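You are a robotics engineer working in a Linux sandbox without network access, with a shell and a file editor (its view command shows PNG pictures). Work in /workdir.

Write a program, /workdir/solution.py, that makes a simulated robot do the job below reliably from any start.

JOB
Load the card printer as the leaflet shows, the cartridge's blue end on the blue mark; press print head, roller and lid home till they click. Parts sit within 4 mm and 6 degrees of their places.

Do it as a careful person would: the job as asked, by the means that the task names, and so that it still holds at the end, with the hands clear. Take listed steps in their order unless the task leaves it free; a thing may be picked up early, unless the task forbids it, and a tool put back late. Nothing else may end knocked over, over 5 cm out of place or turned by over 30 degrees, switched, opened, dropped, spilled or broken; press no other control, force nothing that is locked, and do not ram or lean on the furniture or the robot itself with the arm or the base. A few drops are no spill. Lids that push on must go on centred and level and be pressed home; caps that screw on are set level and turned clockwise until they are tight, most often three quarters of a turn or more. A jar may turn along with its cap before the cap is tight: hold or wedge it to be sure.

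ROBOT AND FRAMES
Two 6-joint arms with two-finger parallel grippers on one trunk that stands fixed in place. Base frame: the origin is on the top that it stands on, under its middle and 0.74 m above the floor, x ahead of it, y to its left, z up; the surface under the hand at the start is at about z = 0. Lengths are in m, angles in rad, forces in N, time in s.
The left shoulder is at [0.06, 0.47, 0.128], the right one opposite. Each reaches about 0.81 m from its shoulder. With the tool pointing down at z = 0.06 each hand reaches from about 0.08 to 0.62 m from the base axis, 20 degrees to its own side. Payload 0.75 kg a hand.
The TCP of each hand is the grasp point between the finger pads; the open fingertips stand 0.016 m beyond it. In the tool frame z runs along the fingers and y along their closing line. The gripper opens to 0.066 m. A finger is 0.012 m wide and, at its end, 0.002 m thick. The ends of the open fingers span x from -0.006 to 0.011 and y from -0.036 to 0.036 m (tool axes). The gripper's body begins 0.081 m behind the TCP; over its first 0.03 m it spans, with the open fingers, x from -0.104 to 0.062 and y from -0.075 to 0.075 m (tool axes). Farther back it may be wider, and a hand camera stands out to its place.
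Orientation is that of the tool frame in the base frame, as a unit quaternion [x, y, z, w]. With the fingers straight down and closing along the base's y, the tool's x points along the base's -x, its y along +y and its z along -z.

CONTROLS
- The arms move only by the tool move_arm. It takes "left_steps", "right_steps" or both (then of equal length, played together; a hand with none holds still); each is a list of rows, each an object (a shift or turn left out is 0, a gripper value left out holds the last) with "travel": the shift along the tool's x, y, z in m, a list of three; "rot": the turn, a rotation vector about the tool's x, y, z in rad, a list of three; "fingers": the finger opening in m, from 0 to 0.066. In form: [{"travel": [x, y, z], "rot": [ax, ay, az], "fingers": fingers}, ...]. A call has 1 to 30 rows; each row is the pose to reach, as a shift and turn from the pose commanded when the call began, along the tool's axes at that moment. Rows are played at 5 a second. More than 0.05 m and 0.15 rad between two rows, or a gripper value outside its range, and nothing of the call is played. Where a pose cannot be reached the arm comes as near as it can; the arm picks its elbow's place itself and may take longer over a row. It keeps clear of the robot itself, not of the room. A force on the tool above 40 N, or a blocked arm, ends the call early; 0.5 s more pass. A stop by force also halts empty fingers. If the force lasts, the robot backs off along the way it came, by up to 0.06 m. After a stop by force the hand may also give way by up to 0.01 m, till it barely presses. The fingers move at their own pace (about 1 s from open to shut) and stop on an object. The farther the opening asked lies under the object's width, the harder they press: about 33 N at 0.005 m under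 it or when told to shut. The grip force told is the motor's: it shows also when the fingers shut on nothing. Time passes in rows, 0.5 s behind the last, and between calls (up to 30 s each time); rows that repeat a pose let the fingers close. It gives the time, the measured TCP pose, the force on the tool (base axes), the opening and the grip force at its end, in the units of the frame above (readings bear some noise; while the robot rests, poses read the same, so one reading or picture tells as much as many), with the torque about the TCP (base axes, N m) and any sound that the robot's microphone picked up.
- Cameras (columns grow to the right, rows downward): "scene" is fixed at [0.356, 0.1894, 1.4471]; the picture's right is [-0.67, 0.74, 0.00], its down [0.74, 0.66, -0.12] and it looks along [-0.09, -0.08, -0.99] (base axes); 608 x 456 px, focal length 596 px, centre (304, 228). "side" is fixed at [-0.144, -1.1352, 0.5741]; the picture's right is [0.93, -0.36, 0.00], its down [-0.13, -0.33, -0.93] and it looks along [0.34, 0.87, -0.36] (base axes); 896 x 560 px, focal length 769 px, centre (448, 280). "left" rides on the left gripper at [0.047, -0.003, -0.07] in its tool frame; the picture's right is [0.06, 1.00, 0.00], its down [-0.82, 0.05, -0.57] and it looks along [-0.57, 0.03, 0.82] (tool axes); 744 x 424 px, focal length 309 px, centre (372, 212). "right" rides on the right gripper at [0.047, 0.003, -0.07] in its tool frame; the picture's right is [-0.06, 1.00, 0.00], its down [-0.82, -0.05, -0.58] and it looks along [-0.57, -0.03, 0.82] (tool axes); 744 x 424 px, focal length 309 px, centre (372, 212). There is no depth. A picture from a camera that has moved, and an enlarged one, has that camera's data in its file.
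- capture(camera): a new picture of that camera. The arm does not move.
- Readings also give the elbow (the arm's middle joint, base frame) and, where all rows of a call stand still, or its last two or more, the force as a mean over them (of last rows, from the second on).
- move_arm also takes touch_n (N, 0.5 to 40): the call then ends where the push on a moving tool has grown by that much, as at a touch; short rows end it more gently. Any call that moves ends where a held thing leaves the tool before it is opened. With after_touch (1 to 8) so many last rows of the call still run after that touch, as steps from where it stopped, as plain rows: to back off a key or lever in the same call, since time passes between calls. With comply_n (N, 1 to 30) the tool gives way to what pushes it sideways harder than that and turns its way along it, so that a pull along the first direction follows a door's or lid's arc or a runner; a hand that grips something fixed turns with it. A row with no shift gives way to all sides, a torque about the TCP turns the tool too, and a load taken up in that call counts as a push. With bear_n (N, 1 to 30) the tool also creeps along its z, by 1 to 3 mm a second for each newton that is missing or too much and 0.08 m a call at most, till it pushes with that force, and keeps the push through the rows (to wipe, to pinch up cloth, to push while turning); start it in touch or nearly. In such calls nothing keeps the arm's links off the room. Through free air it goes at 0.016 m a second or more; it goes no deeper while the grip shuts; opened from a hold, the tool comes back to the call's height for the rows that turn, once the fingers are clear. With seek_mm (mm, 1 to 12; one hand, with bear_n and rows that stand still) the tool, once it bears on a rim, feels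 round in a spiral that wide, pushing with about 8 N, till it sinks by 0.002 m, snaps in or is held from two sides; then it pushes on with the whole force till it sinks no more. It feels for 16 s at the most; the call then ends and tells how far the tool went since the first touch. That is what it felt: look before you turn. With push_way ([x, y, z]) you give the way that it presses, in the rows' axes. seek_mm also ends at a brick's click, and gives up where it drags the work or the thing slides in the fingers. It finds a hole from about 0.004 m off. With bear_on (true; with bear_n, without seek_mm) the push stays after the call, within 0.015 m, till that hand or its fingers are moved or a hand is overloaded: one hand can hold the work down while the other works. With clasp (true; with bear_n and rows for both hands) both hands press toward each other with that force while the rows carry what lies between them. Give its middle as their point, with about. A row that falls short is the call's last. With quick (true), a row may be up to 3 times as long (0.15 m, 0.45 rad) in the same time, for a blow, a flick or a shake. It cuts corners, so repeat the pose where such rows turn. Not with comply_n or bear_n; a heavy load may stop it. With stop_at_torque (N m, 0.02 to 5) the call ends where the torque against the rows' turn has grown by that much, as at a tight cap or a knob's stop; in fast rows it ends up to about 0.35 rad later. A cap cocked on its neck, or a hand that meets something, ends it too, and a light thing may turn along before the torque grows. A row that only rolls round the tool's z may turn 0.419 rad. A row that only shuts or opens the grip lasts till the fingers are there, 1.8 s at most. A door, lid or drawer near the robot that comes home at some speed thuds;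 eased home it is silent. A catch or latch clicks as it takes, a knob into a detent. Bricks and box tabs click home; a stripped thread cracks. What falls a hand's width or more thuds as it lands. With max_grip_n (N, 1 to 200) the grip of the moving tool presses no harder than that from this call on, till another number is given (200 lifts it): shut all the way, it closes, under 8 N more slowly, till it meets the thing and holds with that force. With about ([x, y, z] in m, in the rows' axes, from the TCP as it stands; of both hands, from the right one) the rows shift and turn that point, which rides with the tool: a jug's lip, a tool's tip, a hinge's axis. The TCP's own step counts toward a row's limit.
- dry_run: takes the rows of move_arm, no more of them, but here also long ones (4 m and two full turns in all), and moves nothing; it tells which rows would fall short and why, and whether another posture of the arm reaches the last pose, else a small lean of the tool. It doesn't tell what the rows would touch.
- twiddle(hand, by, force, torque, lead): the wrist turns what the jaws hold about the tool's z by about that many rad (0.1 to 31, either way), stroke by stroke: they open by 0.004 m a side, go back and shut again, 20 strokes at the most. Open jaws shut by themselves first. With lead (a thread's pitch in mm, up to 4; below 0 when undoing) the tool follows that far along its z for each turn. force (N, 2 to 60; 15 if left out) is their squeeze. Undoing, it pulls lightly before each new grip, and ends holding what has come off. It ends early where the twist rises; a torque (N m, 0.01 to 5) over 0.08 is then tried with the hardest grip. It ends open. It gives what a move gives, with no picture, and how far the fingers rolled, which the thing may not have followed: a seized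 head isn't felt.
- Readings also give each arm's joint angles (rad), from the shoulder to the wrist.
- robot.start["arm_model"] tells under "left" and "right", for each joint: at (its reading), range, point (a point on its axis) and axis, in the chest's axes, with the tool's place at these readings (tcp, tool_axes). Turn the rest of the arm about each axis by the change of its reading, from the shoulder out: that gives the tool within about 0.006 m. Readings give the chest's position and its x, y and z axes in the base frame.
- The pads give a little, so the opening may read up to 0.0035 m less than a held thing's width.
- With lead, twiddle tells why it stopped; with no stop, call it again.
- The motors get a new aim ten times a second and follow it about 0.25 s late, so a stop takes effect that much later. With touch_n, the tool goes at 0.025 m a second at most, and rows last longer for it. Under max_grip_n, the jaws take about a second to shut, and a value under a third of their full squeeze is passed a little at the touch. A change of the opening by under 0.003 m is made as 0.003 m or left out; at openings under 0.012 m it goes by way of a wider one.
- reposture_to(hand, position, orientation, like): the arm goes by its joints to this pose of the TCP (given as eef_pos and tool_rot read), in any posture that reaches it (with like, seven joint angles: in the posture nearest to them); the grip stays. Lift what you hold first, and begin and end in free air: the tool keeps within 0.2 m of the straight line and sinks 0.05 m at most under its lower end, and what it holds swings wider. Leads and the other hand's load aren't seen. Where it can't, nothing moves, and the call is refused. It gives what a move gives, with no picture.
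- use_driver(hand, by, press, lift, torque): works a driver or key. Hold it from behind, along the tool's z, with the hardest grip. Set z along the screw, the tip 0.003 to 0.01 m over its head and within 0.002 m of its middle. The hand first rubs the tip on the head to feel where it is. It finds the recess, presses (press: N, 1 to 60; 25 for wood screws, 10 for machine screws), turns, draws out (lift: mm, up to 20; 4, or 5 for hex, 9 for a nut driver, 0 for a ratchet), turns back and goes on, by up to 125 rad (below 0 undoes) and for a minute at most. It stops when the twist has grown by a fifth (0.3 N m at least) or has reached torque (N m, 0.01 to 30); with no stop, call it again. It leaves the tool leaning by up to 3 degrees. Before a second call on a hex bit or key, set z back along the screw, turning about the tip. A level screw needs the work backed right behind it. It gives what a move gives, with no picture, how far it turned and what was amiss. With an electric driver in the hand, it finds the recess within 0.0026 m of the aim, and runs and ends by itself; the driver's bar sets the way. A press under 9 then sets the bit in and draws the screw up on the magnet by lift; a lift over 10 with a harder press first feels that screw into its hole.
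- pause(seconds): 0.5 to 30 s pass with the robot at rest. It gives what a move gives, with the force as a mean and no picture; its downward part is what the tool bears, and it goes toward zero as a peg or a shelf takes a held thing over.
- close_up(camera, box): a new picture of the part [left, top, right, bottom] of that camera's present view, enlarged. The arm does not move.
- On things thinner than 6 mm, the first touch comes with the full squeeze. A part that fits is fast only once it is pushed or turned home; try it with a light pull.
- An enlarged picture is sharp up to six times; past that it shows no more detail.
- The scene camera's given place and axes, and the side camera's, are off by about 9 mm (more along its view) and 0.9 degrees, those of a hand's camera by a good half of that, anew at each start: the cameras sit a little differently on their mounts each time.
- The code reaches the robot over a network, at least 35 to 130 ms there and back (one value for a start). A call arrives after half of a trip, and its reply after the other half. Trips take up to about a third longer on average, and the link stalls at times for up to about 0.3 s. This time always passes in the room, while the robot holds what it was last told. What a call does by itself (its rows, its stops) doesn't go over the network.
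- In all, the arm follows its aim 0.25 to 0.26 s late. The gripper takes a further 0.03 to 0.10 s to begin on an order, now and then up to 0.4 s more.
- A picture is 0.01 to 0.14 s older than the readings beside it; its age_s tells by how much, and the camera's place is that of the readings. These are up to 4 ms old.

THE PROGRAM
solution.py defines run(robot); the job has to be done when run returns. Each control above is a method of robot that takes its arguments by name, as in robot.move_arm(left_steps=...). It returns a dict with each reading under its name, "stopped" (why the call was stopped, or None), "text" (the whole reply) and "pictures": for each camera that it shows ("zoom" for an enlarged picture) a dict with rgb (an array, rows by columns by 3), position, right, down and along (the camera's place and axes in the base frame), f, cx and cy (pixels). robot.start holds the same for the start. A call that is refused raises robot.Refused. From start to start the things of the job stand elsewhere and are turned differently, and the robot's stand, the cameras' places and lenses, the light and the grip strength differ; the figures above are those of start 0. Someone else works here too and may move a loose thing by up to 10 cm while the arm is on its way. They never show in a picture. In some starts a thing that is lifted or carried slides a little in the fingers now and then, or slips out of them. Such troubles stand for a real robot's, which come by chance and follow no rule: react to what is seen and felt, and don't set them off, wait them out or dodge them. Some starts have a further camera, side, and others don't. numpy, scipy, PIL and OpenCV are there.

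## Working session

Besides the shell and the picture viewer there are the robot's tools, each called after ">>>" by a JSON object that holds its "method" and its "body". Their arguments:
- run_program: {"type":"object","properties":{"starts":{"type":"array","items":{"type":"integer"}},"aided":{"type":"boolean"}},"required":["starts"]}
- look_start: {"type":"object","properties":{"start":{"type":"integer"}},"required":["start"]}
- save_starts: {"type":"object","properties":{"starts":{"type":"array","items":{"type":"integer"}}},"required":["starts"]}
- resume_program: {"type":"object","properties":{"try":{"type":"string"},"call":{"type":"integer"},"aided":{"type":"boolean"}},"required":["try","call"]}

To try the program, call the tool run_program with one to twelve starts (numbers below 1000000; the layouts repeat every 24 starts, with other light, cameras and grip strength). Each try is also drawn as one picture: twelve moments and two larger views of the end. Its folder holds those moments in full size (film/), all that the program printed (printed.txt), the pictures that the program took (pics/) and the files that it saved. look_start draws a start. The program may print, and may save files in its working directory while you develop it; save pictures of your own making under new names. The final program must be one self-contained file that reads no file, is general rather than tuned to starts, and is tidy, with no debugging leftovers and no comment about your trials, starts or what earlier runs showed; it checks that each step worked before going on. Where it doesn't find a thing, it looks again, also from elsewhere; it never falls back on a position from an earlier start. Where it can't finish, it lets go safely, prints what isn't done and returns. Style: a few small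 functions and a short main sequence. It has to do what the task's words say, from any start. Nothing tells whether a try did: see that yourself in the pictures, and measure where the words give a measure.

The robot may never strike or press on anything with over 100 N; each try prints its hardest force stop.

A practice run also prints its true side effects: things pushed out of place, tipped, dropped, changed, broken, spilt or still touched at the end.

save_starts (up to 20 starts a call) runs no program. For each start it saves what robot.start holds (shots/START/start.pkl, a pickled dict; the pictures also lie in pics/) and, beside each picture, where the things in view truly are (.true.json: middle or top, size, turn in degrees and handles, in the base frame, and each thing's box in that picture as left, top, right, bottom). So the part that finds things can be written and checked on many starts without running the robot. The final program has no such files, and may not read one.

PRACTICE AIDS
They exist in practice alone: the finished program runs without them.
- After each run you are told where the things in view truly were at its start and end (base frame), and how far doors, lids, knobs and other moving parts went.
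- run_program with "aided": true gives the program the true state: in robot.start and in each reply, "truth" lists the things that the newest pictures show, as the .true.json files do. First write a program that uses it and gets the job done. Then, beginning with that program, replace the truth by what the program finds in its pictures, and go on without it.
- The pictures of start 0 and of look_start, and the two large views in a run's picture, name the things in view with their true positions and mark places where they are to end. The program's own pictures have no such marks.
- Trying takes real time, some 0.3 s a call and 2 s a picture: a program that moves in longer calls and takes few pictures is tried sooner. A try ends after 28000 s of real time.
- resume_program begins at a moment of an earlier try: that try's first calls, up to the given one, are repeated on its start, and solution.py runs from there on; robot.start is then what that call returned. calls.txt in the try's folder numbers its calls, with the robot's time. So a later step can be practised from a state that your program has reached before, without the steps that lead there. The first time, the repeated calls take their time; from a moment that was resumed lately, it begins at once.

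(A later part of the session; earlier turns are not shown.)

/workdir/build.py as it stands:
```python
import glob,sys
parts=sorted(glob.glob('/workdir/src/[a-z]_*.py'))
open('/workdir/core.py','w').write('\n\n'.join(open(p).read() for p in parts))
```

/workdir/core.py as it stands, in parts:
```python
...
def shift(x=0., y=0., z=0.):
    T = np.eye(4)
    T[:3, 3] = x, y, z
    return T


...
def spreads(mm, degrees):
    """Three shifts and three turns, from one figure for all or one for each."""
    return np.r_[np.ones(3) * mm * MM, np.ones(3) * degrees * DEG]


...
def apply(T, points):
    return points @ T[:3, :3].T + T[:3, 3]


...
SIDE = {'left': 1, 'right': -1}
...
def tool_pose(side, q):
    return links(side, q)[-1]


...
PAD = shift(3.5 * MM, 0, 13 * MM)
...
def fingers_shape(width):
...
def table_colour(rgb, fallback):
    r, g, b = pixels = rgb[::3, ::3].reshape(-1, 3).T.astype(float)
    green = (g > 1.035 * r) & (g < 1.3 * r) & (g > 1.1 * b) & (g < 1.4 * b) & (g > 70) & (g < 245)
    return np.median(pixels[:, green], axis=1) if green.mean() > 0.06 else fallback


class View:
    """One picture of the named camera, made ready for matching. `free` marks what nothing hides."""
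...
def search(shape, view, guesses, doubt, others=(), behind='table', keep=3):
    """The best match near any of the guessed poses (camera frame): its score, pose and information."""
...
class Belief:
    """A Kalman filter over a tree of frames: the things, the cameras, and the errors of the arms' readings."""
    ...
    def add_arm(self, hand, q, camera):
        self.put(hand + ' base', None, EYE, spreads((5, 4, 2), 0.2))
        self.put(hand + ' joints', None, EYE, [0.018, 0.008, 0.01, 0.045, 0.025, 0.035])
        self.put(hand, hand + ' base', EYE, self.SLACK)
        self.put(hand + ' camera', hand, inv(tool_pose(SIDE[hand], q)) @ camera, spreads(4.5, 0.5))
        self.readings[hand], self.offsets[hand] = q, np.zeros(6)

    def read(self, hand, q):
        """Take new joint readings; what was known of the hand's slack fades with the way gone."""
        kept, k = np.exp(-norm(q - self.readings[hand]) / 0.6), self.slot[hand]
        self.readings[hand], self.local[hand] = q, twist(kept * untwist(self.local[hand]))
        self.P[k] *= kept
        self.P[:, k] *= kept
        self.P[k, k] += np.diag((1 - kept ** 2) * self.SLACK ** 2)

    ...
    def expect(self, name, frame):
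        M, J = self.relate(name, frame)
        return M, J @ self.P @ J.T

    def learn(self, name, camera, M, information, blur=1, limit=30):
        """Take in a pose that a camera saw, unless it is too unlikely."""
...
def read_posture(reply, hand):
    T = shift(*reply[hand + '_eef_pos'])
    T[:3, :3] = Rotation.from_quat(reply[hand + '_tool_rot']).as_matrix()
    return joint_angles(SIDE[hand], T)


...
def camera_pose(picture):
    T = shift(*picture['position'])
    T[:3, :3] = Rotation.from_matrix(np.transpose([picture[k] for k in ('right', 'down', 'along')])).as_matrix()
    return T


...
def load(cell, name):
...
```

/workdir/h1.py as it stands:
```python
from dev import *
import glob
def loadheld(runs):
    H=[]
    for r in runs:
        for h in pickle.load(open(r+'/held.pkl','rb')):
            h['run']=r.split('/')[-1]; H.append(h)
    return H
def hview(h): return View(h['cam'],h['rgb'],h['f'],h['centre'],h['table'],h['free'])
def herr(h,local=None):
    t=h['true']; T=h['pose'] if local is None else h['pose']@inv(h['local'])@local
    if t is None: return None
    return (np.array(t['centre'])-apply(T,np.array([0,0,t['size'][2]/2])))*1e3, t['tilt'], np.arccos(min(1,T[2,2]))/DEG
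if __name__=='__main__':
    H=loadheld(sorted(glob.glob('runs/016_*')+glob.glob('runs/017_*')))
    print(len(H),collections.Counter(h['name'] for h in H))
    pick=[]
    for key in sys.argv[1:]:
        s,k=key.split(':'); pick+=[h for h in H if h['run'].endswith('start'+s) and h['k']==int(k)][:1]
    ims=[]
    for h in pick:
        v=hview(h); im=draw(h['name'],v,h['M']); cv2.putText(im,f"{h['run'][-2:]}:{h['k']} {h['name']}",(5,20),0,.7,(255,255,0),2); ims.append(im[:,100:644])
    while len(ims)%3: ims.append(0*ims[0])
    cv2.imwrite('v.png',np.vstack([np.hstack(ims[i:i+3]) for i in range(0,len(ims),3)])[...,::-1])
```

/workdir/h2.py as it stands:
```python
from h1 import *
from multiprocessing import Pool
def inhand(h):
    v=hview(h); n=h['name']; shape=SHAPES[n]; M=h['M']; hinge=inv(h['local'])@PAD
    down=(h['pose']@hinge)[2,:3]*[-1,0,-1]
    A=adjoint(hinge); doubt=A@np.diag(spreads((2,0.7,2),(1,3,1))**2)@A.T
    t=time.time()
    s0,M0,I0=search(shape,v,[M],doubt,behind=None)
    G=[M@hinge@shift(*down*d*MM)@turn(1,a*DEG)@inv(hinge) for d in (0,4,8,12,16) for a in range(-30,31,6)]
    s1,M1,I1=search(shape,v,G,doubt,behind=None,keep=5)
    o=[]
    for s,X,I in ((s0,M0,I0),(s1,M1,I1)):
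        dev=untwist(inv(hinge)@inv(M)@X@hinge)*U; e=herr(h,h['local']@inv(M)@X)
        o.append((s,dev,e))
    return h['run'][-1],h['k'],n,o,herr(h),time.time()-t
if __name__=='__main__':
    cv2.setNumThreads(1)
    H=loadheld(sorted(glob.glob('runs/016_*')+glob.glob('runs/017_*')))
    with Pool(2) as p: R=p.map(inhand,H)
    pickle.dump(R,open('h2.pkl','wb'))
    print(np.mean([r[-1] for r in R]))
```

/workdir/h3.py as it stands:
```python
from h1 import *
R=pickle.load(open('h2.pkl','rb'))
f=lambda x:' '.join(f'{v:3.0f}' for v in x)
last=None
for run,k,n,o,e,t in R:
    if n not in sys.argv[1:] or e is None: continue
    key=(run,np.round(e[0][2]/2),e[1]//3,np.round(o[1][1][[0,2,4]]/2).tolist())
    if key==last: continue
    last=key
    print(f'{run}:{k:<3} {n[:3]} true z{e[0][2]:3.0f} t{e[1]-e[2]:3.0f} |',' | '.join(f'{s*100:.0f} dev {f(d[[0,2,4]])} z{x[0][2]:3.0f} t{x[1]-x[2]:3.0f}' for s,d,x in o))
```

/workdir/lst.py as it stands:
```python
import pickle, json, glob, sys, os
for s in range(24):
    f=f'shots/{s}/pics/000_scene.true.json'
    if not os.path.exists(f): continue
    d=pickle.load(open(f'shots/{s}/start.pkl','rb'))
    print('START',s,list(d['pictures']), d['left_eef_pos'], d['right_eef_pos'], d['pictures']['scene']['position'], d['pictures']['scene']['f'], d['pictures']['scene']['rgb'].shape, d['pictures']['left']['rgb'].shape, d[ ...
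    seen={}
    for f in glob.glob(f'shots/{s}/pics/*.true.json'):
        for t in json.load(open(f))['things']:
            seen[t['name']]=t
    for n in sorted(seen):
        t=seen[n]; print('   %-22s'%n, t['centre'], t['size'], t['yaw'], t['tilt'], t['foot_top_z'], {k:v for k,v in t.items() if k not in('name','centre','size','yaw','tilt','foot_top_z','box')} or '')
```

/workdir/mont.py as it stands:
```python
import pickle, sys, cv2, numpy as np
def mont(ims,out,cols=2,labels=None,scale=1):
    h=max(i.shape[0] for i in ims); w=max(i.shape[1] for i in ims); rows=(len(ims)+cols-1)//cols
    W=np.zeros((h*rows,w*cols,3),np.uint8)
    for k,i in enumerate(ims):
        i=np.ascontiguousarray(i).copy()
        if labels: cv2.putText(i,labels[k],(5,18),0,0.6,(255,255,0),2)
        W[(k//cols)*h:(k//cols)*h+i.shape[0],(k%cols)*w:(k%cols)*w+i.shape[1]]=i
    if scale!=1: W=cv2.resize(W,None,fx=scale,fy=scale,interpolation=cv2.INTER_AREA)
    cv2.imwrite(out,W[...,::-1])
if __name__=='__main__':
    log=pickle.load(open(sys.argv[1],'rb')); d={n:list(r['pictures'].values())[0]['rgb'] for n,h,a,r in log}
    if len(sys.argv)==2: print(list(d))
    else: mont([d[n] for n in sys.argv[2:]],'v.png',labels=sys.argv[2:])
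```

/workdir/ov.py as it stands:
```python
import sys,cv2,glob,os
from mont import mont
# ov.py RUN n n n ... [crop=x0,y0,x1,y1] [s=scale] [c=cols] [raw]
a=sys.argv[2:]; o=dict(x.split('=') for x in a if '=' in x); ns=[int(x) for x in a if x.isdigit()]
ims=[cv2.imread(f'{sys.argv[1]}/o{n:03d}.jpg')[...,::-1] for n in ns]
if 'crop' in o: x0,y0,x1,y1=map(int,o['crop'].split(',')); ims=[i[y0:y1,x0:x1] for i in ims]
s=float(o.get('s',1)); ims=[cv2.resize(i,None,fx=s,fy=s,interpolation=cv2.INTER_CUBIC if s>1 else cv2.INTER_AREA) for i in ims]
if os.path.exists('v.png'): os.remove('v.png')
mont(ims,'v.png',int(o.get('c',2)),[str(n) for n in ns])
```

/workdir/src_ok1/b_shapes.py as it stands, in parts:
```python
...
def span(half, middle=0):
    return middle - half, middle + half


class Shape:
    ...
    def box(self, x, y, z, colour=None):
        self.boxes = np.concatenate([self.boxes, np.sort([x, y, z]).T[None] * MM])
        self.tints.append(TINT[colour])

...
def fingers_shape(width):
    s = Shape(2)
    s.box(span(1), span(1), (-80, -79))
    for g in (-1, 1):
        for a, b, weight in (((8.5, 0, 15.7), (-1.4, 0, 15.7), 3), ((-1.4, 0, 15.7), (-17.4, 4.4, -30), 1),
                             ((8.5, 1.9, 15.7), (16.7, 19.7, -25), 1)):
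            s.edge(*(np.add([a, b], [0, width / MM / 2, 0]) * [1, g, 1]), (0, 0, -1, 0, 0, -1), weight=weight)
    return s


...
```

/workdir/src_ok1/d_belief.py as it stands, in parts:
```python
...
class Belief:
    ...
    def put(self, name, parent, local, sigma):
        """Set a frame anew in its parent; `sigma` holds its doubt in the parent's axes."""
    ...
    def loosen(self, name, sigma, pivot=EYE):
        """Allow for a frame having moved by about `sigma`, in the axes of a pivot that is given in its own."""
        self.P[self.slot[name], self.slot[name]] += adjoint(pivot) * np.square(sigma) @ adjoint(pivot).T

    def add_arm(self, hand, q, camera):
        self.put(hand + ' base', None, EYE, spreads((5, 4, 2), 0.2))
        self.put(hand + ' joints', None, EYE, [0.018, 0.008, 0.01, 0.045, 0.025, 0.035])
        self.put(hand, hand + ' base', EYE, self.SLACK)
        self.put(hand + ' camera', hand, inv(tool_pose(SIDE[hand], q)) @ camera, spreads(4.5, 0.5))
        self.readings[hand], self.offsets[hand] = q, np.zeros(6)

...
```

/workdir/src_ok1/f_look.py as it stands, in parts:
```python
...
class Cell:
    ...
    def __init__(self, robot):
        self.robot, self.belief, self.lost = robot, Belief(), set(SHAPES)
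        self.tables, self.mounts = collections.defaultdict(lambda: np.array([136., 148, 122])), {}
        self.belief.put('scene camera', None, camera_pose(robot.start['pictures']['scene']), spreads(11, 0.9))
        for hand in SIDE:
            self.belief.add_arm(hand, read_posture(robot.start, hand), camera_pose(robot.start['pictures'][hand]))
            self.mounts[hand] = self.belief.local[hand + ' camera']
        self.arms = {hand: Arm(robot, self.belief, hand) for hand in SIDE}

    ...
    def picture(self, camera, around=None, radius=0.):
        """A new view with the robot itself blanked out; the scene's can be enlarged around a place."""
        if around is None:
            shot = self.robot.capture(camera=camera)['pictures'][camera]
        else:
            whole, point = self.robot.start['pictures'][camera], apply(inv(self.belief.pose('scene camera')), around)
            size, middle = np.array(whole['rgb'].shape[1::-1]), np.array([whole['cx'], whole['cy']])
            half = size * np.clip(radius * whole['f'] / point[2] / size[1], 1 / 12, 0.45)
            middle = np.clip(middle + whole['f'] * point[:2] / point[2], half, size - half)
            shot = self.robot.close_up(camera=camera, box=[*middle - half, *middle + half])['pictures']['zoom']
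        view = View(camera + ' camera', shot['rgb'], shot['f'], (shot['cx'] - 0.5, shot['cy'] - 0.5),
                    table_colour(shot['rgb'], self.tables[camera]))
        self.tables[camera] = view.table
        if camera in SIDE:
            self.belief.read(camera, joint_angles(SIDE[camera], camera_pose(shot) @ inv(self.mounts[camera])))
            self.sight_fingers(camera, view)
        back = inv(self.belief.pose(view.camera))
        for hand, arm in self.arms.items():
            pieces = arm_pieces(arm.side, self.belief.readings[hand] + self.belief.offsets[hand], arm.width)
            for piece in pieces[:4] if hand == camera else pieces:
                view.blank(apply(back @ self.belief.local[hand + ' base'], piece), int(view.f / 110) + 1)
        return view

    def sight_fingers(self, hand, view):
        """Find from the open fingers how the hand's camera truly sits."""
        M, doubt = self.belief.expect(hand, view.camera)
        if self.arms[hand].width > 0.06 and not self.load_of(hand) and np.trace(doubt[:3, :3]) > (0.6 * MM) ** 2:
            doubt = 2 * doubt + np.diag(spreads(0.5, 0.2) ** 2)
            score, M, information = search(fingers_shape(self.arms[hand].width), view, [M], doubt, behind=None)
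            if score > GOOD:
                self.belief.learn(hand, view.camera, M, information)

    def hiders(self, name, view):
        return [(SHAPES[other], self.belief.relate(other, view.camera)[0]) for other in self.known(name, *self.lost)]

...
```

```bash
cd /workdir && sed -E "s/\['stops so far[^]]*\]//" runs/017_start7/trace.txt | grep -v "TEXT None *$" | cut -c1-200 | sed -n 6,32p; python3 h3.py cartridge lid hopper pack weight | awk '{print}' | head -120
```

```text
[29] PLAN head left 28  lean 10>10 (0.29 0.52) > (0.41 0.48) t=39.6
[30]   grip 66 -> 66.0 0.1N
[32]  look6 left hea63/4 
[32] PICK_UP
[33]   grip 46 -> 45.9 0.0N
[35]  look7 left hea52/3 
[36]   TEXT stopped in row 6 (left hand): the force on the tool passed its limit at 47 N (the readings are from after the stop); the commanded pose is now the measured one 
[36] TROUBLE in follow : the left arm was stopped: stopped in row 6 (left hand): the force on the tool passed its limit at 47 N (the readings are from after the stop); the commanded pose is now the me
[36] RECOVER
[37]   grip 64 -> 63.9 0.0N
[38]   grip 66 -> 66.0 0.2N
[41]  look8 scene pri57/1 rol63/0 car72/0 lid68/0 hop59/1 pac68/0 wei79/1 lea74/2 ?hea61 hea61/0 
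[41] PLAN head left 28  lean 20>20 (0.29 0.52) > (0.41 0.48) t=59.6
[42]   grip 66 -> 63.9 0.0N
[44]  look9 left hea67/3 
[44] PICK_UP
[45]   grip 46 -> 45.9 0.1N
[47]  look10 left hea59/5 
[48]   TEXT stopped in row 6 (left hand): the force on the tool passed its limit at 51 N (the readings are from after the stop); the commanded pose is now the measured one 
[48] TROUBLE in follow : the left arm was stopped: stopped in row 6 (left hand): the force on the tool passed its limit at 51 N (the readings are from after the stop); the commanded pose is now the me
[48] RECOVER
[49]   grip 64 -> 63.9 0.0N
[50]   grip 66 -> 66.0 0.2N
[53]  look11 scene pri57/0 rol61/0 car72/0 lid68/0 hop58/1 pac69/0 wei80/0 lea74/2 ?hea52 hea51/0 
[53] PLAN head left 28  lean 0>0 (0.28 0.52) > (0.41 0.48) t=77.3
[54]   grip 66 -> 63.9 0.1N
[56]  look12 left hea50/19 
2:37  car true z -1 t  0 | 60 dev   1  -0   0 z -1 t  0 | 60 dev   1  -0   0 z -1 t  0
2:51  hop true z  2 t -0 | 46 dev  -0  -2   0 z  0 t -0 | 46 dev  -0  -2   0 z  0 t -0
2:52  hop true z  1 t -0 | 56 dev   0  -2   0 z -1 t -0 | 52 dev   3   1  -5 z  2 t -5
2:53  hop true z  1 t  1 | 61 dev   0  -2   0 z -1 t  1 | 61 dev   0  -2   0 z -1 t  1
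2:58  pac true z -0 t -0 | 56 dev  -0  -0  -1 z -0 t -0 | 35 dev   0  12  30 z 11 t-30
2:59  pac true z  0 t -1 | 59 dev  -1  -0  -1 z  0 t -0 | 59 dev  -1  -0  -0 z  0 t -0
2:63  pac true z  2 t -1 | 59 dev  -1  -1  -0 z  1 t -1 | 59 dev  -1  -1  -1 z  1 t -1
2:64  pac true z  1 t  1 | 57 dev  -1  -1  -1 z -0 t  1 | 57 dev  -1  -1  -1 z -0 t  1
2:66  pac true z  1 t  1 | 56 dev  -1  -1  -1 z -1 t  0 | 57 dev  -1  -2  -1 z -1 t  1
2:70  wei true z  2 t -0 | 56 dev  -1  -0   1 z  1 t -1 | 56 dev  -1  -0   1 z  1 t -1
2:71  wei true z  2 t  1 | 58 dev  -0  -1  -0 z  1 t  0 | 59 dev   3   1 -25 z  3 t-23
2:72  wei true z  2 t  1 | 60 dev  -0  -1   0 z  2 t  0 | 60 dev  -0  -1   0 z  2 t  0
2:75  wei true z  2 t -1 | 69 dev  -1   0   0 z  3 t -1 | 70 dev  -1   0   0 z  3 t -1
2:76  wei true z  1 t  1 | 67 dev  -1  -1   1 z  0 t -0 | 69 dev  -1   0   0 z  1 t  1
1:57  car true z -0 t -0 | 62 dev   1  -1   0 z -1 t -0 | 62 dev   1  -1   0 z -1 t -0
1:58  car true z -2 t  2 | 60 dev   0   2  -2 z -1 t -0 | 60 dev   0   2  -2 z -1 t -0
1:60  car true z -2 t -0 | 65 dev   1   1  -0 z -1 t -0 | 65 dev   1   1  -0 z -1 t -0
1:61  car true z -7 t  1 | 66 dev  -1   6  -0 z -1 t -0 | 66 dev  -1   6  -0 z -1 t -0
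1:62  car true z -5 t  1 | 66 dev  -1   5  -0 z -0 t  0 | 66 dev  -1   5  -0 z -0 t  0
1:64  car true z -5 t  1 | 66 dev  -1   4  -0 z -1 t  0 | 66 dev  -1   4  -0 z -0 t  0
1:68  car true z -3 t  4 | 66 dev  -1   1  -5 z -2 t -0 | 66 dev  -1   1  -5 z -2 t -0
1:69  car true z -2 t  3 | 61 dev  -1   1  -3 z -1 t -0 | 61 dev  -1   1  -3 z -1 t  0
1:74  lid true z -0 t -1 | 62 dev   0  -0  -0 z -0 t -0 | 62 dev   0  -0  -0 z -0 t -0
1:82  hop true z  2 t -0 | 53 dev   2  -3  -0 z -1 t -0 | 53 dev   2  -3  -0 z -1 t -0
1:85  hop true z  1 t -0 | 58 dev   2  -2  -0 z -2 t -0 | 58 dev   2  -2  -0 z -2 t -0
1:90  pac true z  0 t  1 | 54 dev  -1  -1  -0 z -1 t  0 | 54 dev  -1  -1  -1 z -1 t  0
1:91  pac true z -3 t -1 | 55 dev  -1   3   0 z  0 t -0 | 55 dev  -1   3   0 z  0 t -0
3:36  car true z  2 t -1 | 58 dev   0  -2   0 z  0 t -0 | 59 dev   0  -2   0 z  0 t -0
3:38  car true z  1 t -0 | 58 dev   0  -3   0 z -2 t -0 | 59 dev   0  -3   0 z -2 t -0
3:39  car true z -6 t  3 | 57 dev   1   5   4 z -1 t  0 | 57 dev   1   5   4 z -1 t  0
3:40  car true z -7 t  2 | 60 dev   1   5   2 z -2 t  0 | 60 dev   1   5   2 z -2 t -0
3:41  car true z -6 t  0 | 59 dev   1   4   1 z -2 t  0 | 59 dev   1   4   1 z -2 t  0
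3:44  car true z -4 t  2 | 58 dev   1   3   1 z -1 t  0 | 59 dev   1   3   1 z -1 t  0
3:45  car true z -5 t  1 | 58 dev   1   3  -0 z -2 t  0 | 58 dev   1   3  -0 z -2 t  0
3:46  car true z -4 t  1 | 58 dev   1   3   1 z -2 t -0 | 58 dev   1   3   1 z -2 t -0
3:47  car true z -5 t  1 | 59 dev   1   3   1 z -2 t  0 | 59 dev   1   3   1 z -2 t  0
3:49  car true z -4 t  1 | 61 dev   1   3   1 z -1 t  0 | 62 dev   1   3   1 z -1 t  0
3:50  car true z -4 t  1 | 62 dev   1   3   1 z -1 t  0 | 62 dev   1   3   1 z -1 t  0
3:55  car true z  1 t -0 | 61 dev  -1  -2   0 z -0 t -0 | 61 dev  -1  -2   0 z -0 t -0
3:56  car true z  0 t -0 | 63 dev  -1  -2   0 z -1 t -0 | 63 dev  -1  -2   0 z -1 t -0
3:63  lid true z -1 t -0 | 68 dev  -1   0   0 z -2 t -0 | 68 dev  -2   0   0 z -2 t -0
3:64  lid true z  2 t -0 | 64 dev  -1  -0   0 z  1 t -0 | 34 dev   6   8  20 z 11 t-20
3:65  lid true z-13 t -0 | 57 dev   7   8   0 z -3 t -2 | 76 dev  10  11   0 z  1 t -0
3:69  lid true z  0 t  1 | 61 dev  -1  -0  -0 z  0 t  1 | 62 dev  -1  -0  -0 z  0 t  1
3:77  hop true z -1 t -1 | 50 dev  -0  -0  -0 z -1 t -0 | 50 dev  -0  -0  -0 z -1 t -0
3:78  hop true z -8 t  1 | 58 dev  -0   6  -0 z -1 t -0 | 58 dev  -0   7  -0 z -1 t  0
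3:88  hop true z -9 t  1 | 50 dev  -0   6   0 z -3 t  0 | 50 dev  -0   6   0 z -2 t  0
3:95  hop true z  1 t -1 | 41 dev  -2  -2  -1 z -1 t -0 | 41 dev  -2  -2  -1 z -1 t -0
3:97  hop true z  1 t -0 | 60 dev  -2  -2  -0 z -1 t -0 | 65 dev   4   2 -10 z  3 t -9
3:98  hop true z  1 t  1 | 62 dev  -2  -2  -0 z -1 t  1 | 62 dev  -2  -2  -0 z -1 t  1
3:103 pac true z  1 t -0 | 53 dev  -1  -1  -0 z -0 t -0 | 53 dev  -1  -1  -0 z -0 t -0
3:109 pac true z  3 t -0 | 50 dev  -4  -2   2 z  1 t -2 | 54 dev  -1  -3   0 z -0 t -0
3:110 pac true z-66 t -0 | 5 dev  -0   0  -0 z-66 t -0 | 7 dev   0   5  -6 z-61 t -6
3:111 pac true z-13 t -0 | 5 dev  -1   0   0 z-12 t -0 | 8 dev   0   4  -5 z -9 t -5
4:47  car true z  1 t  0 | 65 dev  -1  -1   0 z -0 t  0 | 46 dev  -0   8  20 z  8 t-20
4:48  car true z  0 t -0 | 65 dev  -1  -1   0 z -1 t -0 | 44 dev   1  10  26 z  9 t-26
4:49  car true z  0 t -0 | 67 dev  -1  -1  -0 z -1 t -0 | 45 dev   0   9  23 z  8 t-23
4:50  car true z  1 t -0 | 66 dev  -1  -1  -0 z -0 t -0 | 45 dev  -0   7  20 z  7 t-20
4:55  lid true z  1 t -0 | 62 dev  -0  -0  -0 z  1 t -1 | 62 dev  -0  -0  -0 z  1 t -1
4:63  hop true z -1 t -0 | 41 dev   0  -0   0 z -1 t -1 | 37 dev   0   7  -1 z  6 t -1
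4:64  hop true z -1 t  1 | 54 dev   1  -0   0 z -1 t  0 | 54 dev   1  -0   0 z -1 t  0
4:66  hop true z -1 t  1 | 62 dev   1  -0   0 z -1 t  1 | 62 dev   1  -0   0 z -1 t  1
4:70  pac true z  0 t -0 | 55 dev   0  -1   1 z -0 t -1 | 55 dev   0  -1   1 z -0 t -1
4:76  pac true z  2 t  0 | 57 dev  -1  -3  -0 z -0 t  1 | 57 dev  -1  -3  -0 z -0 t  1
4:77  pac true z  2 t  0 | 63 dev  -1  -3  -0 z -0 t  0 | 63 dev  -1  -3  -0 z -0 t  0
4:79  pac true z  3 t -0 | 56 dev  -1  -2  -0 z  0 t -0 | 61 dev  -1  -2  -1 z  1 t -1
4:83  wei true z  0 t -0 | 68 dev   0  -0   0 z  0 t -0 | 68 dev   0  -0   0 z  0 t -0
4:84  wei true z  1 t -0 | 70 dev  -0  -0   0 z  1 t -0 | 70 dev  -0  -0   0 z  1 t -0
4:85  wei true z  1 t  1 | 68 dev  -0  -0   0 z  1 t  1 | 68 dev  -0  -0   0 z  1 t  1
4:89  wei true z  2 t -0 | 72 dev  -0  -1  -0 z  1 t -1 | 57 dev  -4   4  11 z  7 t-11
4:90  wei true z  2 t  0 | 75 dev  -0  -1  -0 z  0 t  0 | 75 dev  -0  -1  -0 z  1 t  0
6:46  car true z -1 t -0 | 64 dev  -0  -0   0 z -1 t -0 | 65 dev  -0  -0   0 z -1 t -0
6:63  hop true z  1 t -0 | 50 dev  -0  -2  -0 z -1 t -0 | 50 dev  -0  -2  -0 z -1 t -0
6:66  hop true z  0 t  1 | 64 dev   0  -2   0 z -2 t  1 | 64 dev   0  -2   0 z -2 t  1
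6:70  pac true z  1 t -0 | 60 dev  -2  -2  -0 z -1 t -0 | 60 dev  -2  -2  -0 z -1 t -0
6:71  pac true z  1 t  1 | 63 dev  -2  -2  -1 z -1 t  0 | 63 dev  -2  -2  -1 z -1 t  0
6:76  pac true z  1 t -1 | 59 dev   3  -2   1 z -1 t -0 | 60 dev   3  -2   1 z -1 t -0
6:83  wei true z  1 t -0 | 70 dev   2  -1  -1 z  1 t -0 | 70 dev   2  -1  -1 z  1 t -0
6:84  wei true z  2 t  0 | 67 dev   1  -1   0 z  1 t  1 | 67 dev   1  -1   0 z  1 t  1
6:85  wei true z  1 t -0 | 64 dev   0  -1   1 z  1 t -1 | 66 dev   1  -1  -0 z  0 t -0
6:89  wei true z  3 t -0 | 73 dev  -0  -2   0 z  1 t -1 | 73 dev   0  -2   0 z  1 t -0
6:91  wei true z  2 t  4 | 68 dev  -1  -2   5 z  0 t -1 | 68 dev  -1  -2   5 z  0 t -1
6:92  wei true z  4 t 33 | 43 dev   1   1   1 z  5 t 32 | 64 dev  -7   1  34 z  4 t -1
6:93  wei true z  4 t 31 | 43 dev   1  -1   4 z  3 t 29 | 64 dev  -7   0  33 z  4 t -1
6:94  wei true z  4 t 32 | 43 dev   1   0   2 z  4 t 31 | 64 dev  -7   0  34 z  4 t -0
6:96  wei true z  4 t 33 | 43 dev   1   1   1 z  5 t 32 | 62 dev  -2  -3  33 z  1 t -0
6:97  wei true z  4 t 33 | 44 dev   1  -0   2 z  4 t 31 | 63 dev  -7   0  34 z  4 t -0
6:99  wei true z  4 t 32 | 40 dev   1   0   2 z  5 t 31 | 56 dev  -2  -3  33 z  1 t -0
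6:105 wei true z  1 t -1 | 72 dev  -0  -1  -1 z  0 t -0 | 72 dev  -0  -1  -1 z  0 t -0
6:107 wei true z  2 t  5 | 68 dev  -0  -2  -6 z  0 t -1 | 69 dev  -0  -2  -7 z  0 t -1
6:108 wei true z  4 t 31 | 36 dev   1   1  -1 z  6 t 30 | 69 dev   1  -3 -32 z  0 t -1
6:110 wei true z  4 t 33 | 36 dev   1  -0   1 z  4 t 31 | 70 dev   1  -3 -33 z -0 t -0
6:111 wei true z  4 t 32 | 37 dev   1   0   1 z  4 t 31 | 71 dev   1  -3 -33 z  0 t -1
6:112 wei true z  5 t 33 | 39 dev   3   0  -1 z  5 t 32 | 69 dev   1  -3 -34 z  1 t -1
6:113 wei true z  5 t 33 | 37 dev   0  -0   2 z  5 t 31 | 69 dev   0  -4 -32 z  1 t  1
6:114 wei true z  4 t 33 | 35 dev   1  -1   1 z  3 t 32 | 69 dev   0  -4 -32 z -0 t  1
6:115 wei true z  5 t 33 | 30 dev   1   0   2 z  5 t 31 | 72 dev   1  -3 -33 z  1 t -0
6:116 wei true z  5 t 33 | 29 dev   1  -0   0 z  5 t 32 | 67 dev   1  -4 -33 z  0 t  1
6:121 wei true z  2 t -1 | 69 dev  -2   0   1 z  2 t -2 | 69 dev  -2   0   1 z  2 t -2
6:122 wei true z  1 t  0 | 67 dev  -2   0   1 z  1 t -0 | 67 dev  -2   0   1 z  1 t -0
6:124 wei true z  5 t 11 | 52 dev  -0  -2  -3 z  3 t  9 | 53 dev   3   3 -14 z  8 t -3
6:125 wei true z  6 t  7 | 58 dev  -1  -2   1 z  3 t  5 | 54 dev   2   4 -13 z  9 t -6
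6:126 wei true z  6 t  7 | 57 dev  -2  -3   2 z  3 t  4 | 54 dev   3   1 -13 z  7 t -6
6:131 wei true z  0 t -0 | 68 dev  -1   0   2 z  1 t -2 | 68 dev  -1   0   2 z  1 t -2
6:132 wei true z -0 t  1 | 69 dev  -1   1   0 z  1 t  0 | 69 dev  -1   1   0 z  1 t  0
6:134 wei true z  5 t 11 | 53 dev  -2  -1   1 z  4 t 10 | 55 dev  -0   6 -11 z 11 t  2
6:135 wei true z  4 t  6 | 64 dev  -2  -4   2 z  1 t  2 | 64 dev  -2  -4   2 z  1 t  2
6:136 wei true z  4 t  6 | 60 dev  -2  -3   1 z  1 t  2 | 53 dev   2   4 -16 z  8 t-10
6:141 wei true z  1 t -1 | 67 dev  -0  -1   0 z  0 t -1 | 67 dev  -0  -1   1 z  0 t -2
6:142 wei true z  1 t  0 | 61 dev  -0  -1   1 z  1 t -1 | 61 dev  -0  -0   1 z  1 t -1
6:144 wei true z  6 t 12 | 50 dev  -2   0   4 z  6 t  7 | 50 dev  -0   5  -8 z 10 t  4
6:145 wei true z  4 t  4 | 58 dev  -2  -3  -1 z -0 t  2 | 59 dev  -3  -3   0 z  0 t  2
6:146 wei true z  4 t  3 | 62 dev  -0  -4   0 z  0 t  2 | 59 dev  -1  -2   4 z  1 t  0
6:151 wei true z  0 t -0 | 75 dev  -0  -0   1 z -0 t -1 | 75 dev  -0  -0   1 z -0 t -1
6:153 wei true z  0 t -0 | 72 dev  -0  -0   3 z -0 t -1 | 73 dev  -0  -0   3 z -0 t -1
6:154 wei true z  4 t 12 | 52 dev  -1   7  -2 z 11 t 10 | 53 dev   4   5 -15 z  8 t -2
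6:155 wei true z  3 t  5 | 73 dev   0  -4   1 z -0 t  2 | 73 dev   0  -4   1 z -0 t  2
6:161 wei true z  2 t -0 | 60 dev   1  -1   1 z  0 t -1 | 59 dev   0  -1   1 z  0 t -2
6:164 wei true z  7 t 11 | 49 dev  -0   3  -4 z 10 t  8 | 51 dev   1   3  -7 z 10 t  5
6:165 wei true z  7 t 12 | 52 dev   0   2  -6 z  8 t  6 | 52 dev   1   3  -8 z  9 t  5
```

```bash
cd /workdir && ls runs/017_start7 | grep -v "^o[0-9]" ; sed -n 33,38p runs/017_start7/calls.txt | cut -c1-400; cat runs/017_start7/printed.txt | tail -20 | cut -c1-250; python3 lst.py | sed -n 1,12p | cut -c1-250; python3 ov.py runs/017_start7 6 7 9 10 crop=172,0,572,300 s=2
```

```text
calls.txt
film
film.png
held.pkl
pics
printed.txt
solution.py
trace.txt
33 50.7 s move_arm
34 52.1 s move_arm
35 52.1 s capture
36 54.1 s move_arm
37 55.5 s move_arm
38 57.1 s move_arm
Traceback (most recent call last):
  File "/workdir/wrap.py", line 77, in run
    try: core.run(R)
         ~~~~~~~~^^^
  File "/workdir/core.py", line 1270, in run
    load(cell, name)
    ~~~~^^^^^^^^^^^^
  File "/workdir/core.py", line 1257, in load
    raise Trouble(f'the {name} is not in')
core.Trouble: the head is not in

START 0 ['scene', 'right', 'left', 'side'] [0.2921, 0.2005, 0.3013] [0.2811, -0.0594, 0.2727] [0.356  0.1894 1.4471] 595.5 (456, 608, 3) (424, 744, 3) 309.2
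   blank card pack        [0.255, 0.377, 0.015] [0.086, 0.054, 0.03] -41.0 0 [0.0, 0.03] 
   card hopper            [0.162, -0.159, 0.028] [0.094, 0.062, 0.056] 96.0 0 [0.0, 0.056] 
   card printer           [0.305, -0.015, 0.053] [0.35, 0.15, 0.105] -90.0 0 [0.0, 0.105] 
   card printer leaflet   [0.564, 0.009, 0.133] [0.42, 0.193, 0.265] -86.0 0 [0.0, 0.265] 
   card weight            [0.118, 0.225, 0.017] [0.084, 0.052, 0.034] 6.0 0 [0.0, 0.034] 
   cleaning roller        [0.56, 0.336, 0.01] [0.02, 0.066, 0.044] 46.0 90 [0.0, 0.02] 
   print head             [0.413, 0.098, 0.012] [0.024, 0.06, 0.029] -174.0 90 [0.0, 0.024] 
   printer lid            [0.328, -0.341, 0.028] [0.208, 0.136, 0.056] -93.0 0 [0.0, 0.056] 
   ribbon cartridge       [0.349, 0.266, 0.031] [0.12, 0.076, 0.062] -5.0 0 [0.0, 0.062] 
START 1 ['scene', 'right', 'left', 'side'] [0.3121, 0.166, 0.2847] [0.3386, -0.0947, 0.2376] [-0.0464 -0.089   1.1798] 621.0 (456, 608, 3) (424, 744, 3) 309.2
   blank card pack        [0.167, 0.267, 0.015] [0.086, 0.054, 0.03] 108.0 0 [0.0, 0.03] 
```

View /workdir/v.png

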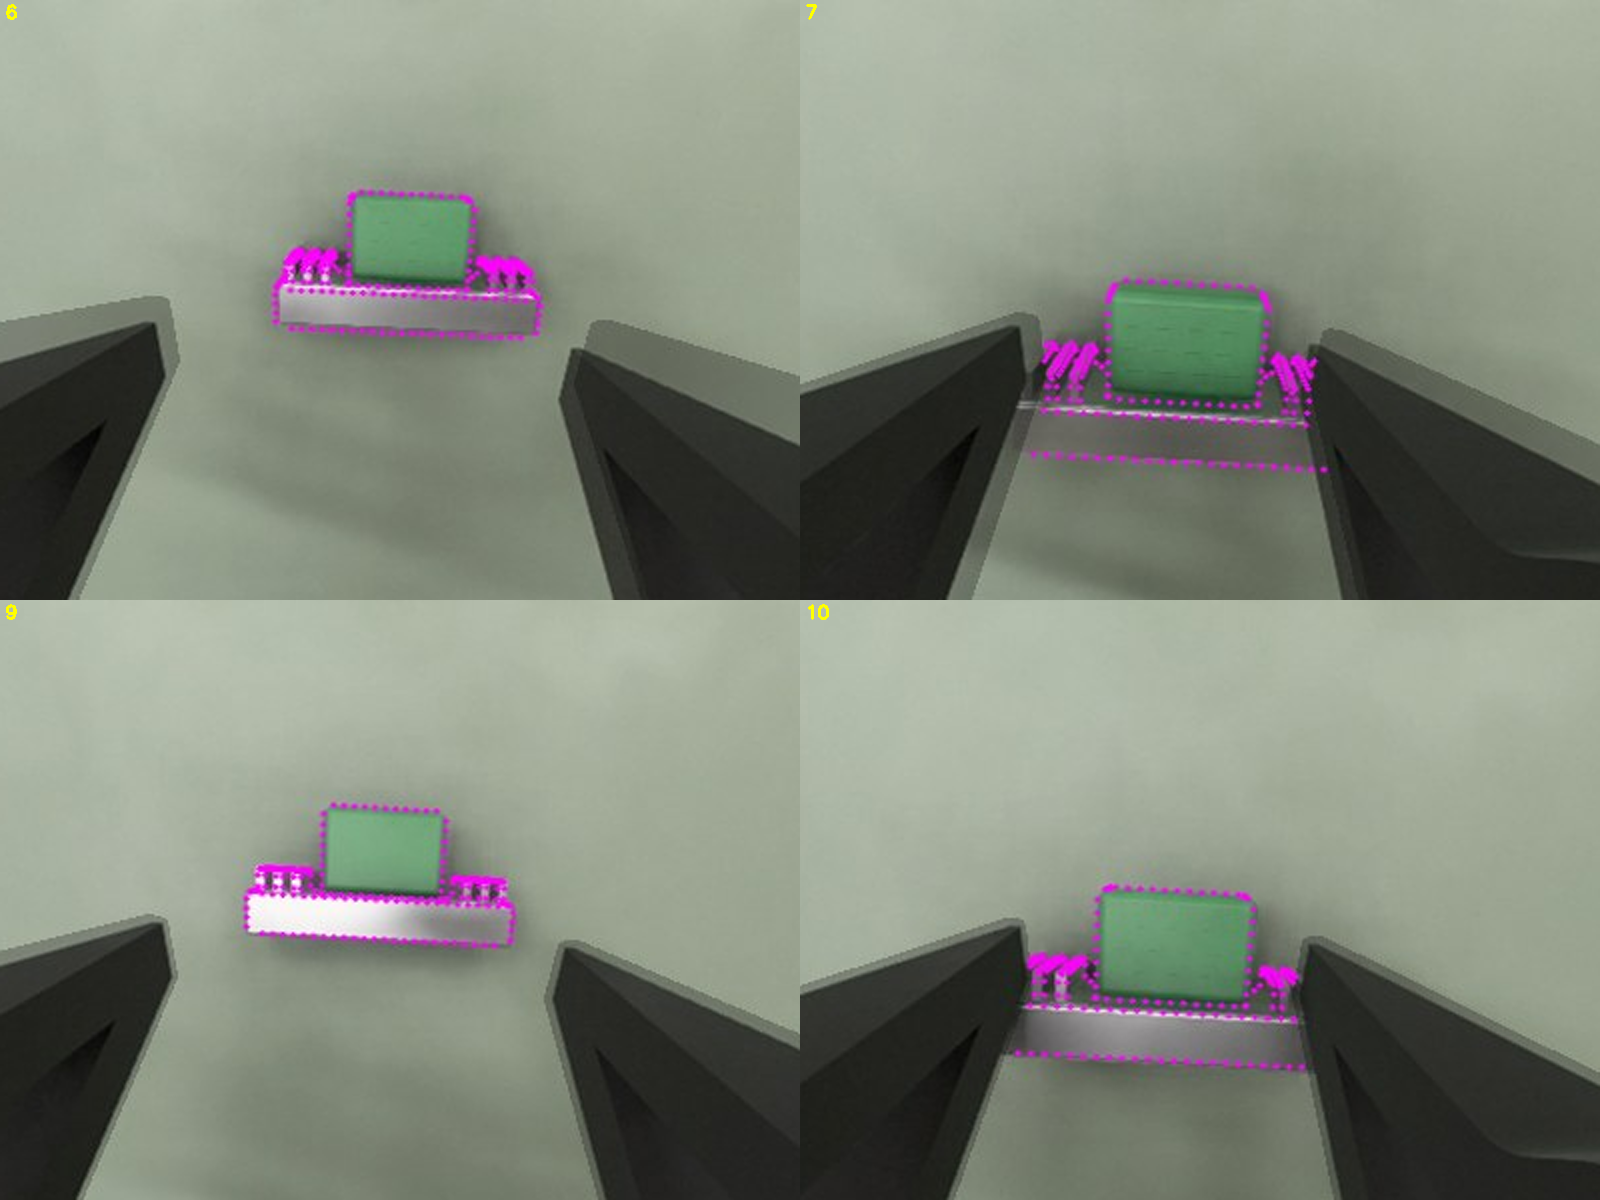

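```bash
cd /workdir && ls runs/017_start7/pics | grep png | grep -E "left" | head; cat runs/017_start7/pics/001_left.json | head -c 600; cat > f1.py <<'E'
from dev import *
import glob
def pic(p):
    j=json.load(open(p[:-4]+'.json')); j['rgb']=cv2.imread(p)[...,::-1].copy(); return j
for run in sorted(glob.glob('runs/017_*')):
  for hand in SIDE:
    st=pickle.load(open(f'shots/{run.split("start")[1]}/start.pkl','rb')) if os.path.exists(f'shots/{run.split("start")[1]}/start.pkl') else None
    q=read_posture(st,hand); mount=inv(tool_pose(SIDE[hand],q))@camera_pose(st['pictures'][hand])
    o=[]
    for p in sorted(glob.glob(f'{run}/pics/*_{hand}.png'))[1:5]:
        j=pic(p); f=j.get('f') or j.get('focal_px'); 
        v=View('x',j['rgb'],st['pictures'][hand]['f'],(371.5,211.5),table_colour(j['rgb'],np.array([136.,148,122])))
        b=Belief(); b.add_arm(hand,q,camera_pose(st['pictures'][hand])); M,d=b.expect(hand,hand+' camera'); d=2*d+np.diag(spreads(.5,.2)**2)
        s,X,I=search(fingers_shape(.066),v,[M],d,behind=None); 
        o.append(f'{s*100:.0f} '+' '.join(f'{x:.1f}' for x in (apply(X,PAD[:3,3])-apply(M,PAD[:3,3]))*1e3))
    print(run[-1],hand[0],' | '.join(o))
E
python3 f1.py
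```

```text
000_left.png
001_left.png
024_left.png
026_left.png
037_left.png
041_left.png
052_left.png
055_left.png
067_left.png
070_left.png
{"position": [0.2721, 0.3827, 0.3649], "right": [-0.0582, 0.9983, 0.0089], "down": [0.8275, 0.0432, 0.5597], "along": [0.5584, 0.0399, -0.8287], "f": 309.2, "cx": 372.0, "cy": 212.0, "age_s": 0.087}0 l 24 0.3 -1.5 -0.2 | 28 0.1 1.3 -2.8 | 24 -0.1 0.2 -1.9 | 23 0.0 0.1 -1.6
0 r 42 -2.2 -0.6 1.8 | 48 -2.4 1.7 -5.6 | 50 -2.7 0.1 -0.3 | 68 -3.6 0.9 -2.8
1 l 64 0.0 2.5 -4.8 | 67 0.0 2.6 -4.8 | 64 -0.0 2.5 -4.7 | 69 0.0 2.6 -4.8
1 r 14 2.2 -0.8 -1.6 | 15 0.9 -3.9 4.2 | 7 -0.9 -2.4 0.9 | 14 2.8 -1.1 -0.5
3 l 37 0.3 -0.1 -1.2 | 65 -0.5 0.0 -4.3 | 33 0.2 -0.2 -1.3 | 36 0.4 -0.2 -1.0
3 r 19 -0.8 -1.1 1.5 | 20 -0.7 -1.7 1.8 | 24 -0.1 -2.2 2.0 | 25 -1.1 -0.5 0.7
4 l 6 2.0 -0.2 2.0 | 10 0.5 -0.4 0.7 | 17 1.8 0.6 -2.9 | 4 0.8 0.9 -1.7
4 r 68 -2.2 -2.5 4.4 | 37 1.2 0.5 -3.2 | 66 -2.2 -2.5 4.5 | 67 -2.2 -2.5 4.5
5 l 43 -1.9 1.2 0.2 | 14 0.7 1.1 -4.0 | 17 0.4 1.3 -3.9 | 40 -1.3 0.5 1.1
5 r 25 -0.1 -3.5 4.5 | 29 0.3 -3.1 3.5 | 22 0.3 -3.2 3.5 | 29 0.8 -2.9 2.0
6 l 21 1.6 -0.8 1.2 | 27 1.6 -2.4 -0.2 | 13 -0.4 0.6 -3.3 | 9 1.3 -0.3 1.1
6 r 24 2.0 0.0 0.9 | 25 1.8 1.8 -2.4 | 28 0.9 -0.6 4.0 | 15 1.7 0.4 0.6
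7 l 17 -2.7 0.9 -2.2 | 18 -2.0 0.9 -3.4 | 15 -2.4 1.3 -2.0 | 15 -2.6 0.5 -1.7
7 r 66 -0.9 1.1 -2.7 | 66 -0.9 1.1 -2.7 | 67 -0.9 1.2 -2.8
8 l 22 -0.2 2.2 -2.6 | 12 -0.5 0.9 -2.9 | 16 0.1 0.3 -0.7 | 9 -0.7 -1.0 -1.1
8 r 13 0.5 -0.1 -2.0 | 18 -0.4 0.6 1.4 | 12 0.8 -0.4 -2.3 | 15 -1.1 -1.7 1.7
```

```bash
cd /workdir && python3 - <<'E'
s=open('src/b_shapes.py').read()
s=s.replace("    s.box(span(1), span(1), (-80, -79))\n","    s.box(span(0.1), span(width / MM / 2), (20, 20.2))\n")
open('src/b_shapes.py','w').write(s)
E
python3 f1.py
```

```text
0 l 67 2.6 3.5 1.7 | 62 2.7 3.4 1.8 | 68 2.6 3.6 1.7 | 64 2.7 3.5 1.8
0 r 65 -3.6 0.8 -2.8 | 67 -3.6 0.9 -2.8 | 68 -3.5 0.8 -2.9 | 68 -3.6 0.9 -2.8
1 l 64 0.0 2.5 -4.8 | 67 0.0 2.6 -4.8 | 65 -0.0 2.5 -4.8 | 68 0.0 2.6 -4.8
1 r 39 1.9 -3.8 -3.5 | 43 3.0 -4.6 -0.7 | 53 0.8 -2.8 -6.4 | 68 0.2 -2.2 -8.2
3 l 67 -0.6 0.1 -4.3 | 66 -0.5 0.0 -4.3 | 65 -0.6 -0.0 -4.3 | 67 -0.5 0.1 -4.3
3 r 58 -2.9 7.4 -0.3 | 67 -3.0 7.6 -0.7 | 69 -3.0 7.6 -0.8 | 61 -2.9 7.6 -0.6
4 l 41 3.9 -3.8 0.0 | 49 -1.1 -1.7 -7.8 | 45 -3.0 -3.6 -2.4 | 68 -0.2 -0.9 -10.5
4 r 67 -2.2 -2.5 4.4 | 65 -2.3 -2.5 4.4 | 66 -2.2 -2.5 4.5 | 67 -2.2 -2.5 4.5
5 l 46 4.4 2.9 -2.9 | 52 4.4 3.0 -3.0 | 51 4.4 3.0 -3.0 | 50 4.4 2.9 -2.8
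5 r 67 3.1 -2.8 -5.7 | 68 3.0 -2.8 -5.7 | 63 3.1 -2.8 -5.6 | 68 3.0 -2.8 -5.7
6 l 41 1.3 -5.1 -1.7 | 41 -0.8 -3.5 -7.3 | 40 1.3 -5.8 -0.2 | 67 -4.0 -0.9 -15.9
6 r 67 6.4 1.3 1.3 | 67 6.4 1.3 1.3 | 63 6.4 1.3 1.3 | 68 6.4 1.3 1.3
7 l 67 -6.8 4.3 5.3 | 67 -6.8 4.3 5.4 | 61 -6.8 4.2 5.5 | 67 -6.8 4.3 5.4
7 r 66 -0.9 1.1 -2.7 | 66 -0.9 1.1 -2.7 | 67 -0.9 1.2 -2.8
8 l 61 -4.2 2.5 0.6 | 67 -4.2 2.6 0.5 | 58 -4.2 2.5 0.7 | 65 -4.2 2.6 0.5
8 r 60 1.3 -2.5 -6.6 | 67 1.4 -2.4 -6.7 | 62 1.4 -2.4 -6.7 | 63 1.3 -2.4 -6.6
```

```bash
cd /workdir && python3 - <<'E'
s=open('src/d_belief.py').read()
s=s.replace("""        self.put(hand + ' camera', hand, inv(tool_pose(SIDE[hand], q)) @ camera, spreads(4.5, 0.5))
""","""        self.put(hand + ' camera', hand, inv(tool_pose(SIDE[hand], q)) @ camera, np.zeros(6))
        self.loosen(hand + ' camera', spreads((3.5, 3.5, 7), 0.5))
""")
open('src/d_belief.py','w').write(s)
s=open('f1.py').read()
s=s.replace("search(fingers_shape(.066),v,[M],d,behind=None)","search(fingers_shape(.066),v,[shift(z=k*4*MM)@M for k in range(-5,6)],d,behind=None)")
open('f1.py','w').write(s)
E
time python3 f1.py
```

```text
0 l 67 2.6 3.5 1.7 | 62 2.7 3.4 1.8 | 68 2.6 3.6 1.7 | 64 2.7 3.5 1.8
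0 r 65 -3.6 0.8 -2.8 | 67 -3.6 0.9 -2.8 | 68 -3.5 0.8 -2.9 | 68 -3.6 0.9 -2.8
1 l 64 0.0 2.5 -4.8 | 67 0.0 2.6 -4.8 | 65 -0.0 2.5 -4.8 | 68 0.0 2.6 -4.8
1 r 59 0.1 -2.3 -8.1 | 65 0.2 -2.2 -8.2 | 64 0.2 -2.2 -8.2 | 68 0.2 -2.2 -8.2
3 l 67 -0.6 0.1 -4.4 | 66 -0.5 0.0 -4.3 | 65 -0.6 -0.0 -4.3 | 67 -0.5 0.1 -4.3
3 r 58 -2.9 7.4 -0.3 | 67 -3.0 7.6 -0.7 | 69 -2.9 7.6 -0.7 | 61 -2.9 7.6 -0.6
4 l 65 -0.2 -0.9 -10.4 | 65 -0.2 -0.9 -10.4 | 63 -0.2 -0.9 -10.4 | 68 -0.2 -0.9 -10.5
4 r 67 -2.2 -2.5 4.5 | 65 -2.3 -2.5 4.4 | 66 -2.2 -2.5 4.5 | 67 -2.2 -2.5 4.5
5 l 63 0.9 -0.6 8.8 | 67 0.9 -0.5 8.7 | 64 0.9 -0.5 8.7 | 69 0.9 -0.5 8.6
5 r 67 3.1 -2.8 -5.7 | 68 3.0 -2.8 -5.7 | 63 3.1 -2.8 -5.6 | 68 3.0 -2.8 -5.7
6 l 61 -4.0 -1.0 -15.9 | 65 -4.0 -0.9 -15.9 | 59 -4.0 -1.0 -15.9 | 67 -4.0 -0.9 -15.9
6 r 67 6.4 1.3 1.3 | 67 6.4 1.3 1.3 | 63 6.4 1.3 1.4 | 68 6.4 1.3 1.3
7 l 67 -6.8 4.3 5.4 | 67 -6.8 4.3 5.4 | 61 -6.8 4.2 5.5 | 67 -6.8 4.3 5.4
7 r 66 -0.9 1.1 -2.7 | 66 -0.9 1.1 -2.7 | 67 -0.9 1.2 -2.8
8 l 61 -4.2 2.5 0.6 | 67 -4.2 2.6 0.5 | 58 -4.2 2.5 0.7 | 65 -4.2 2.6 0.5
8 r 61 1.3 -2.5 -6.6 | 67 1.4 -2.4 -6.7 | 62 1.4 -2.4 -6.7 | 63 1.3 -2.4 -6.7
real	0m13.310s
user	0m12.974s
sys	0m0.165s
```

```bash
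cd /workdir && python3 - <<'E'
s=open('src/f_look.py').read()
old=s[s.index("    def sight_fingers"):s.index("    def hiders")]
new='''    def sight_fingers(self, hand, view):
        """Find from the open fingers how the hand's camera truly sits."""
        M, doubt = self.belief.expect(hand, view.camera)
        guesses = [shift(z=depth * MM) @ M for depth in range(-24, 25, 4)]
        score, M, information = search(fingers_shape(self.arms[hand].width), view, guesses, 2 * doubt, behind=None)
        if score > 0.56 and self.belief.learn(hand, view.camera, M, information):
            self.unsighted.discard(hand)

'''
s=s.replace(old,new)
s=s.replace("""            self.sight_fingers(camera, view)
""","""        if camera in self.unsighted and self.arms[camera].width > 0.06:
            self.sight_fingers(camera, view)
""")
s=s.replace("self.robot, self.belief, self.lost = robot, Belief(), set(SHAPES)","self.robot, self.belief, self.lost, self.unsighted = robot, Belief(), set(SHAPES), set(SIDE)")
s=s.replace("""camera_pose(robot.start['pictures']['scene']), spreads(11, 0.9))
""","""camera_pose(robot.start['pictures']['scene']), np.zeros(6))
        self.belief.loosen('scene camera', spreads((7, 7, 14), 0.9))
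""")
open('src/f_look.py','w').write(s)
E
tail -12 runs/017_start6/trace.txt | cut -c1-150;  tail -12 runs/017_start3/trace.txt | grep pack; python3 ov.py runs/017_start6 79 80 90 91 s=1
```

```text
core.Trouble: the weight is not in

[734] END real 1380s
[734]   truth cartridge [0.355, 0.02, 0.091] -90.0 0
[734]   truth hopper [0.356, -0.175, 0.088] 90.0 0
[734]   truth pack [0.357, -0.175, 0.099] 90.0 31
[734]   truth weight [0.485, -0.486, 0.017] -62.0 0
[734]   truth head [0.355, 0.02, 0.075] -90.0 0
[734]   truth roller [0.355, -0.068, 0.082] -90.0 0
[734]   truth lid [0.355, 0.0, 0.126] 90.0 0
[734]   truth leaflet [0.569, -0.119, 0.133] -91.0 0
[734]   truth printer [0.355, -0.065, 0.053] -90.0 0
core.Trouble: the pack is not in
[612]   truth pack [0.229, -0.023, 0.015] 28.0 0
```

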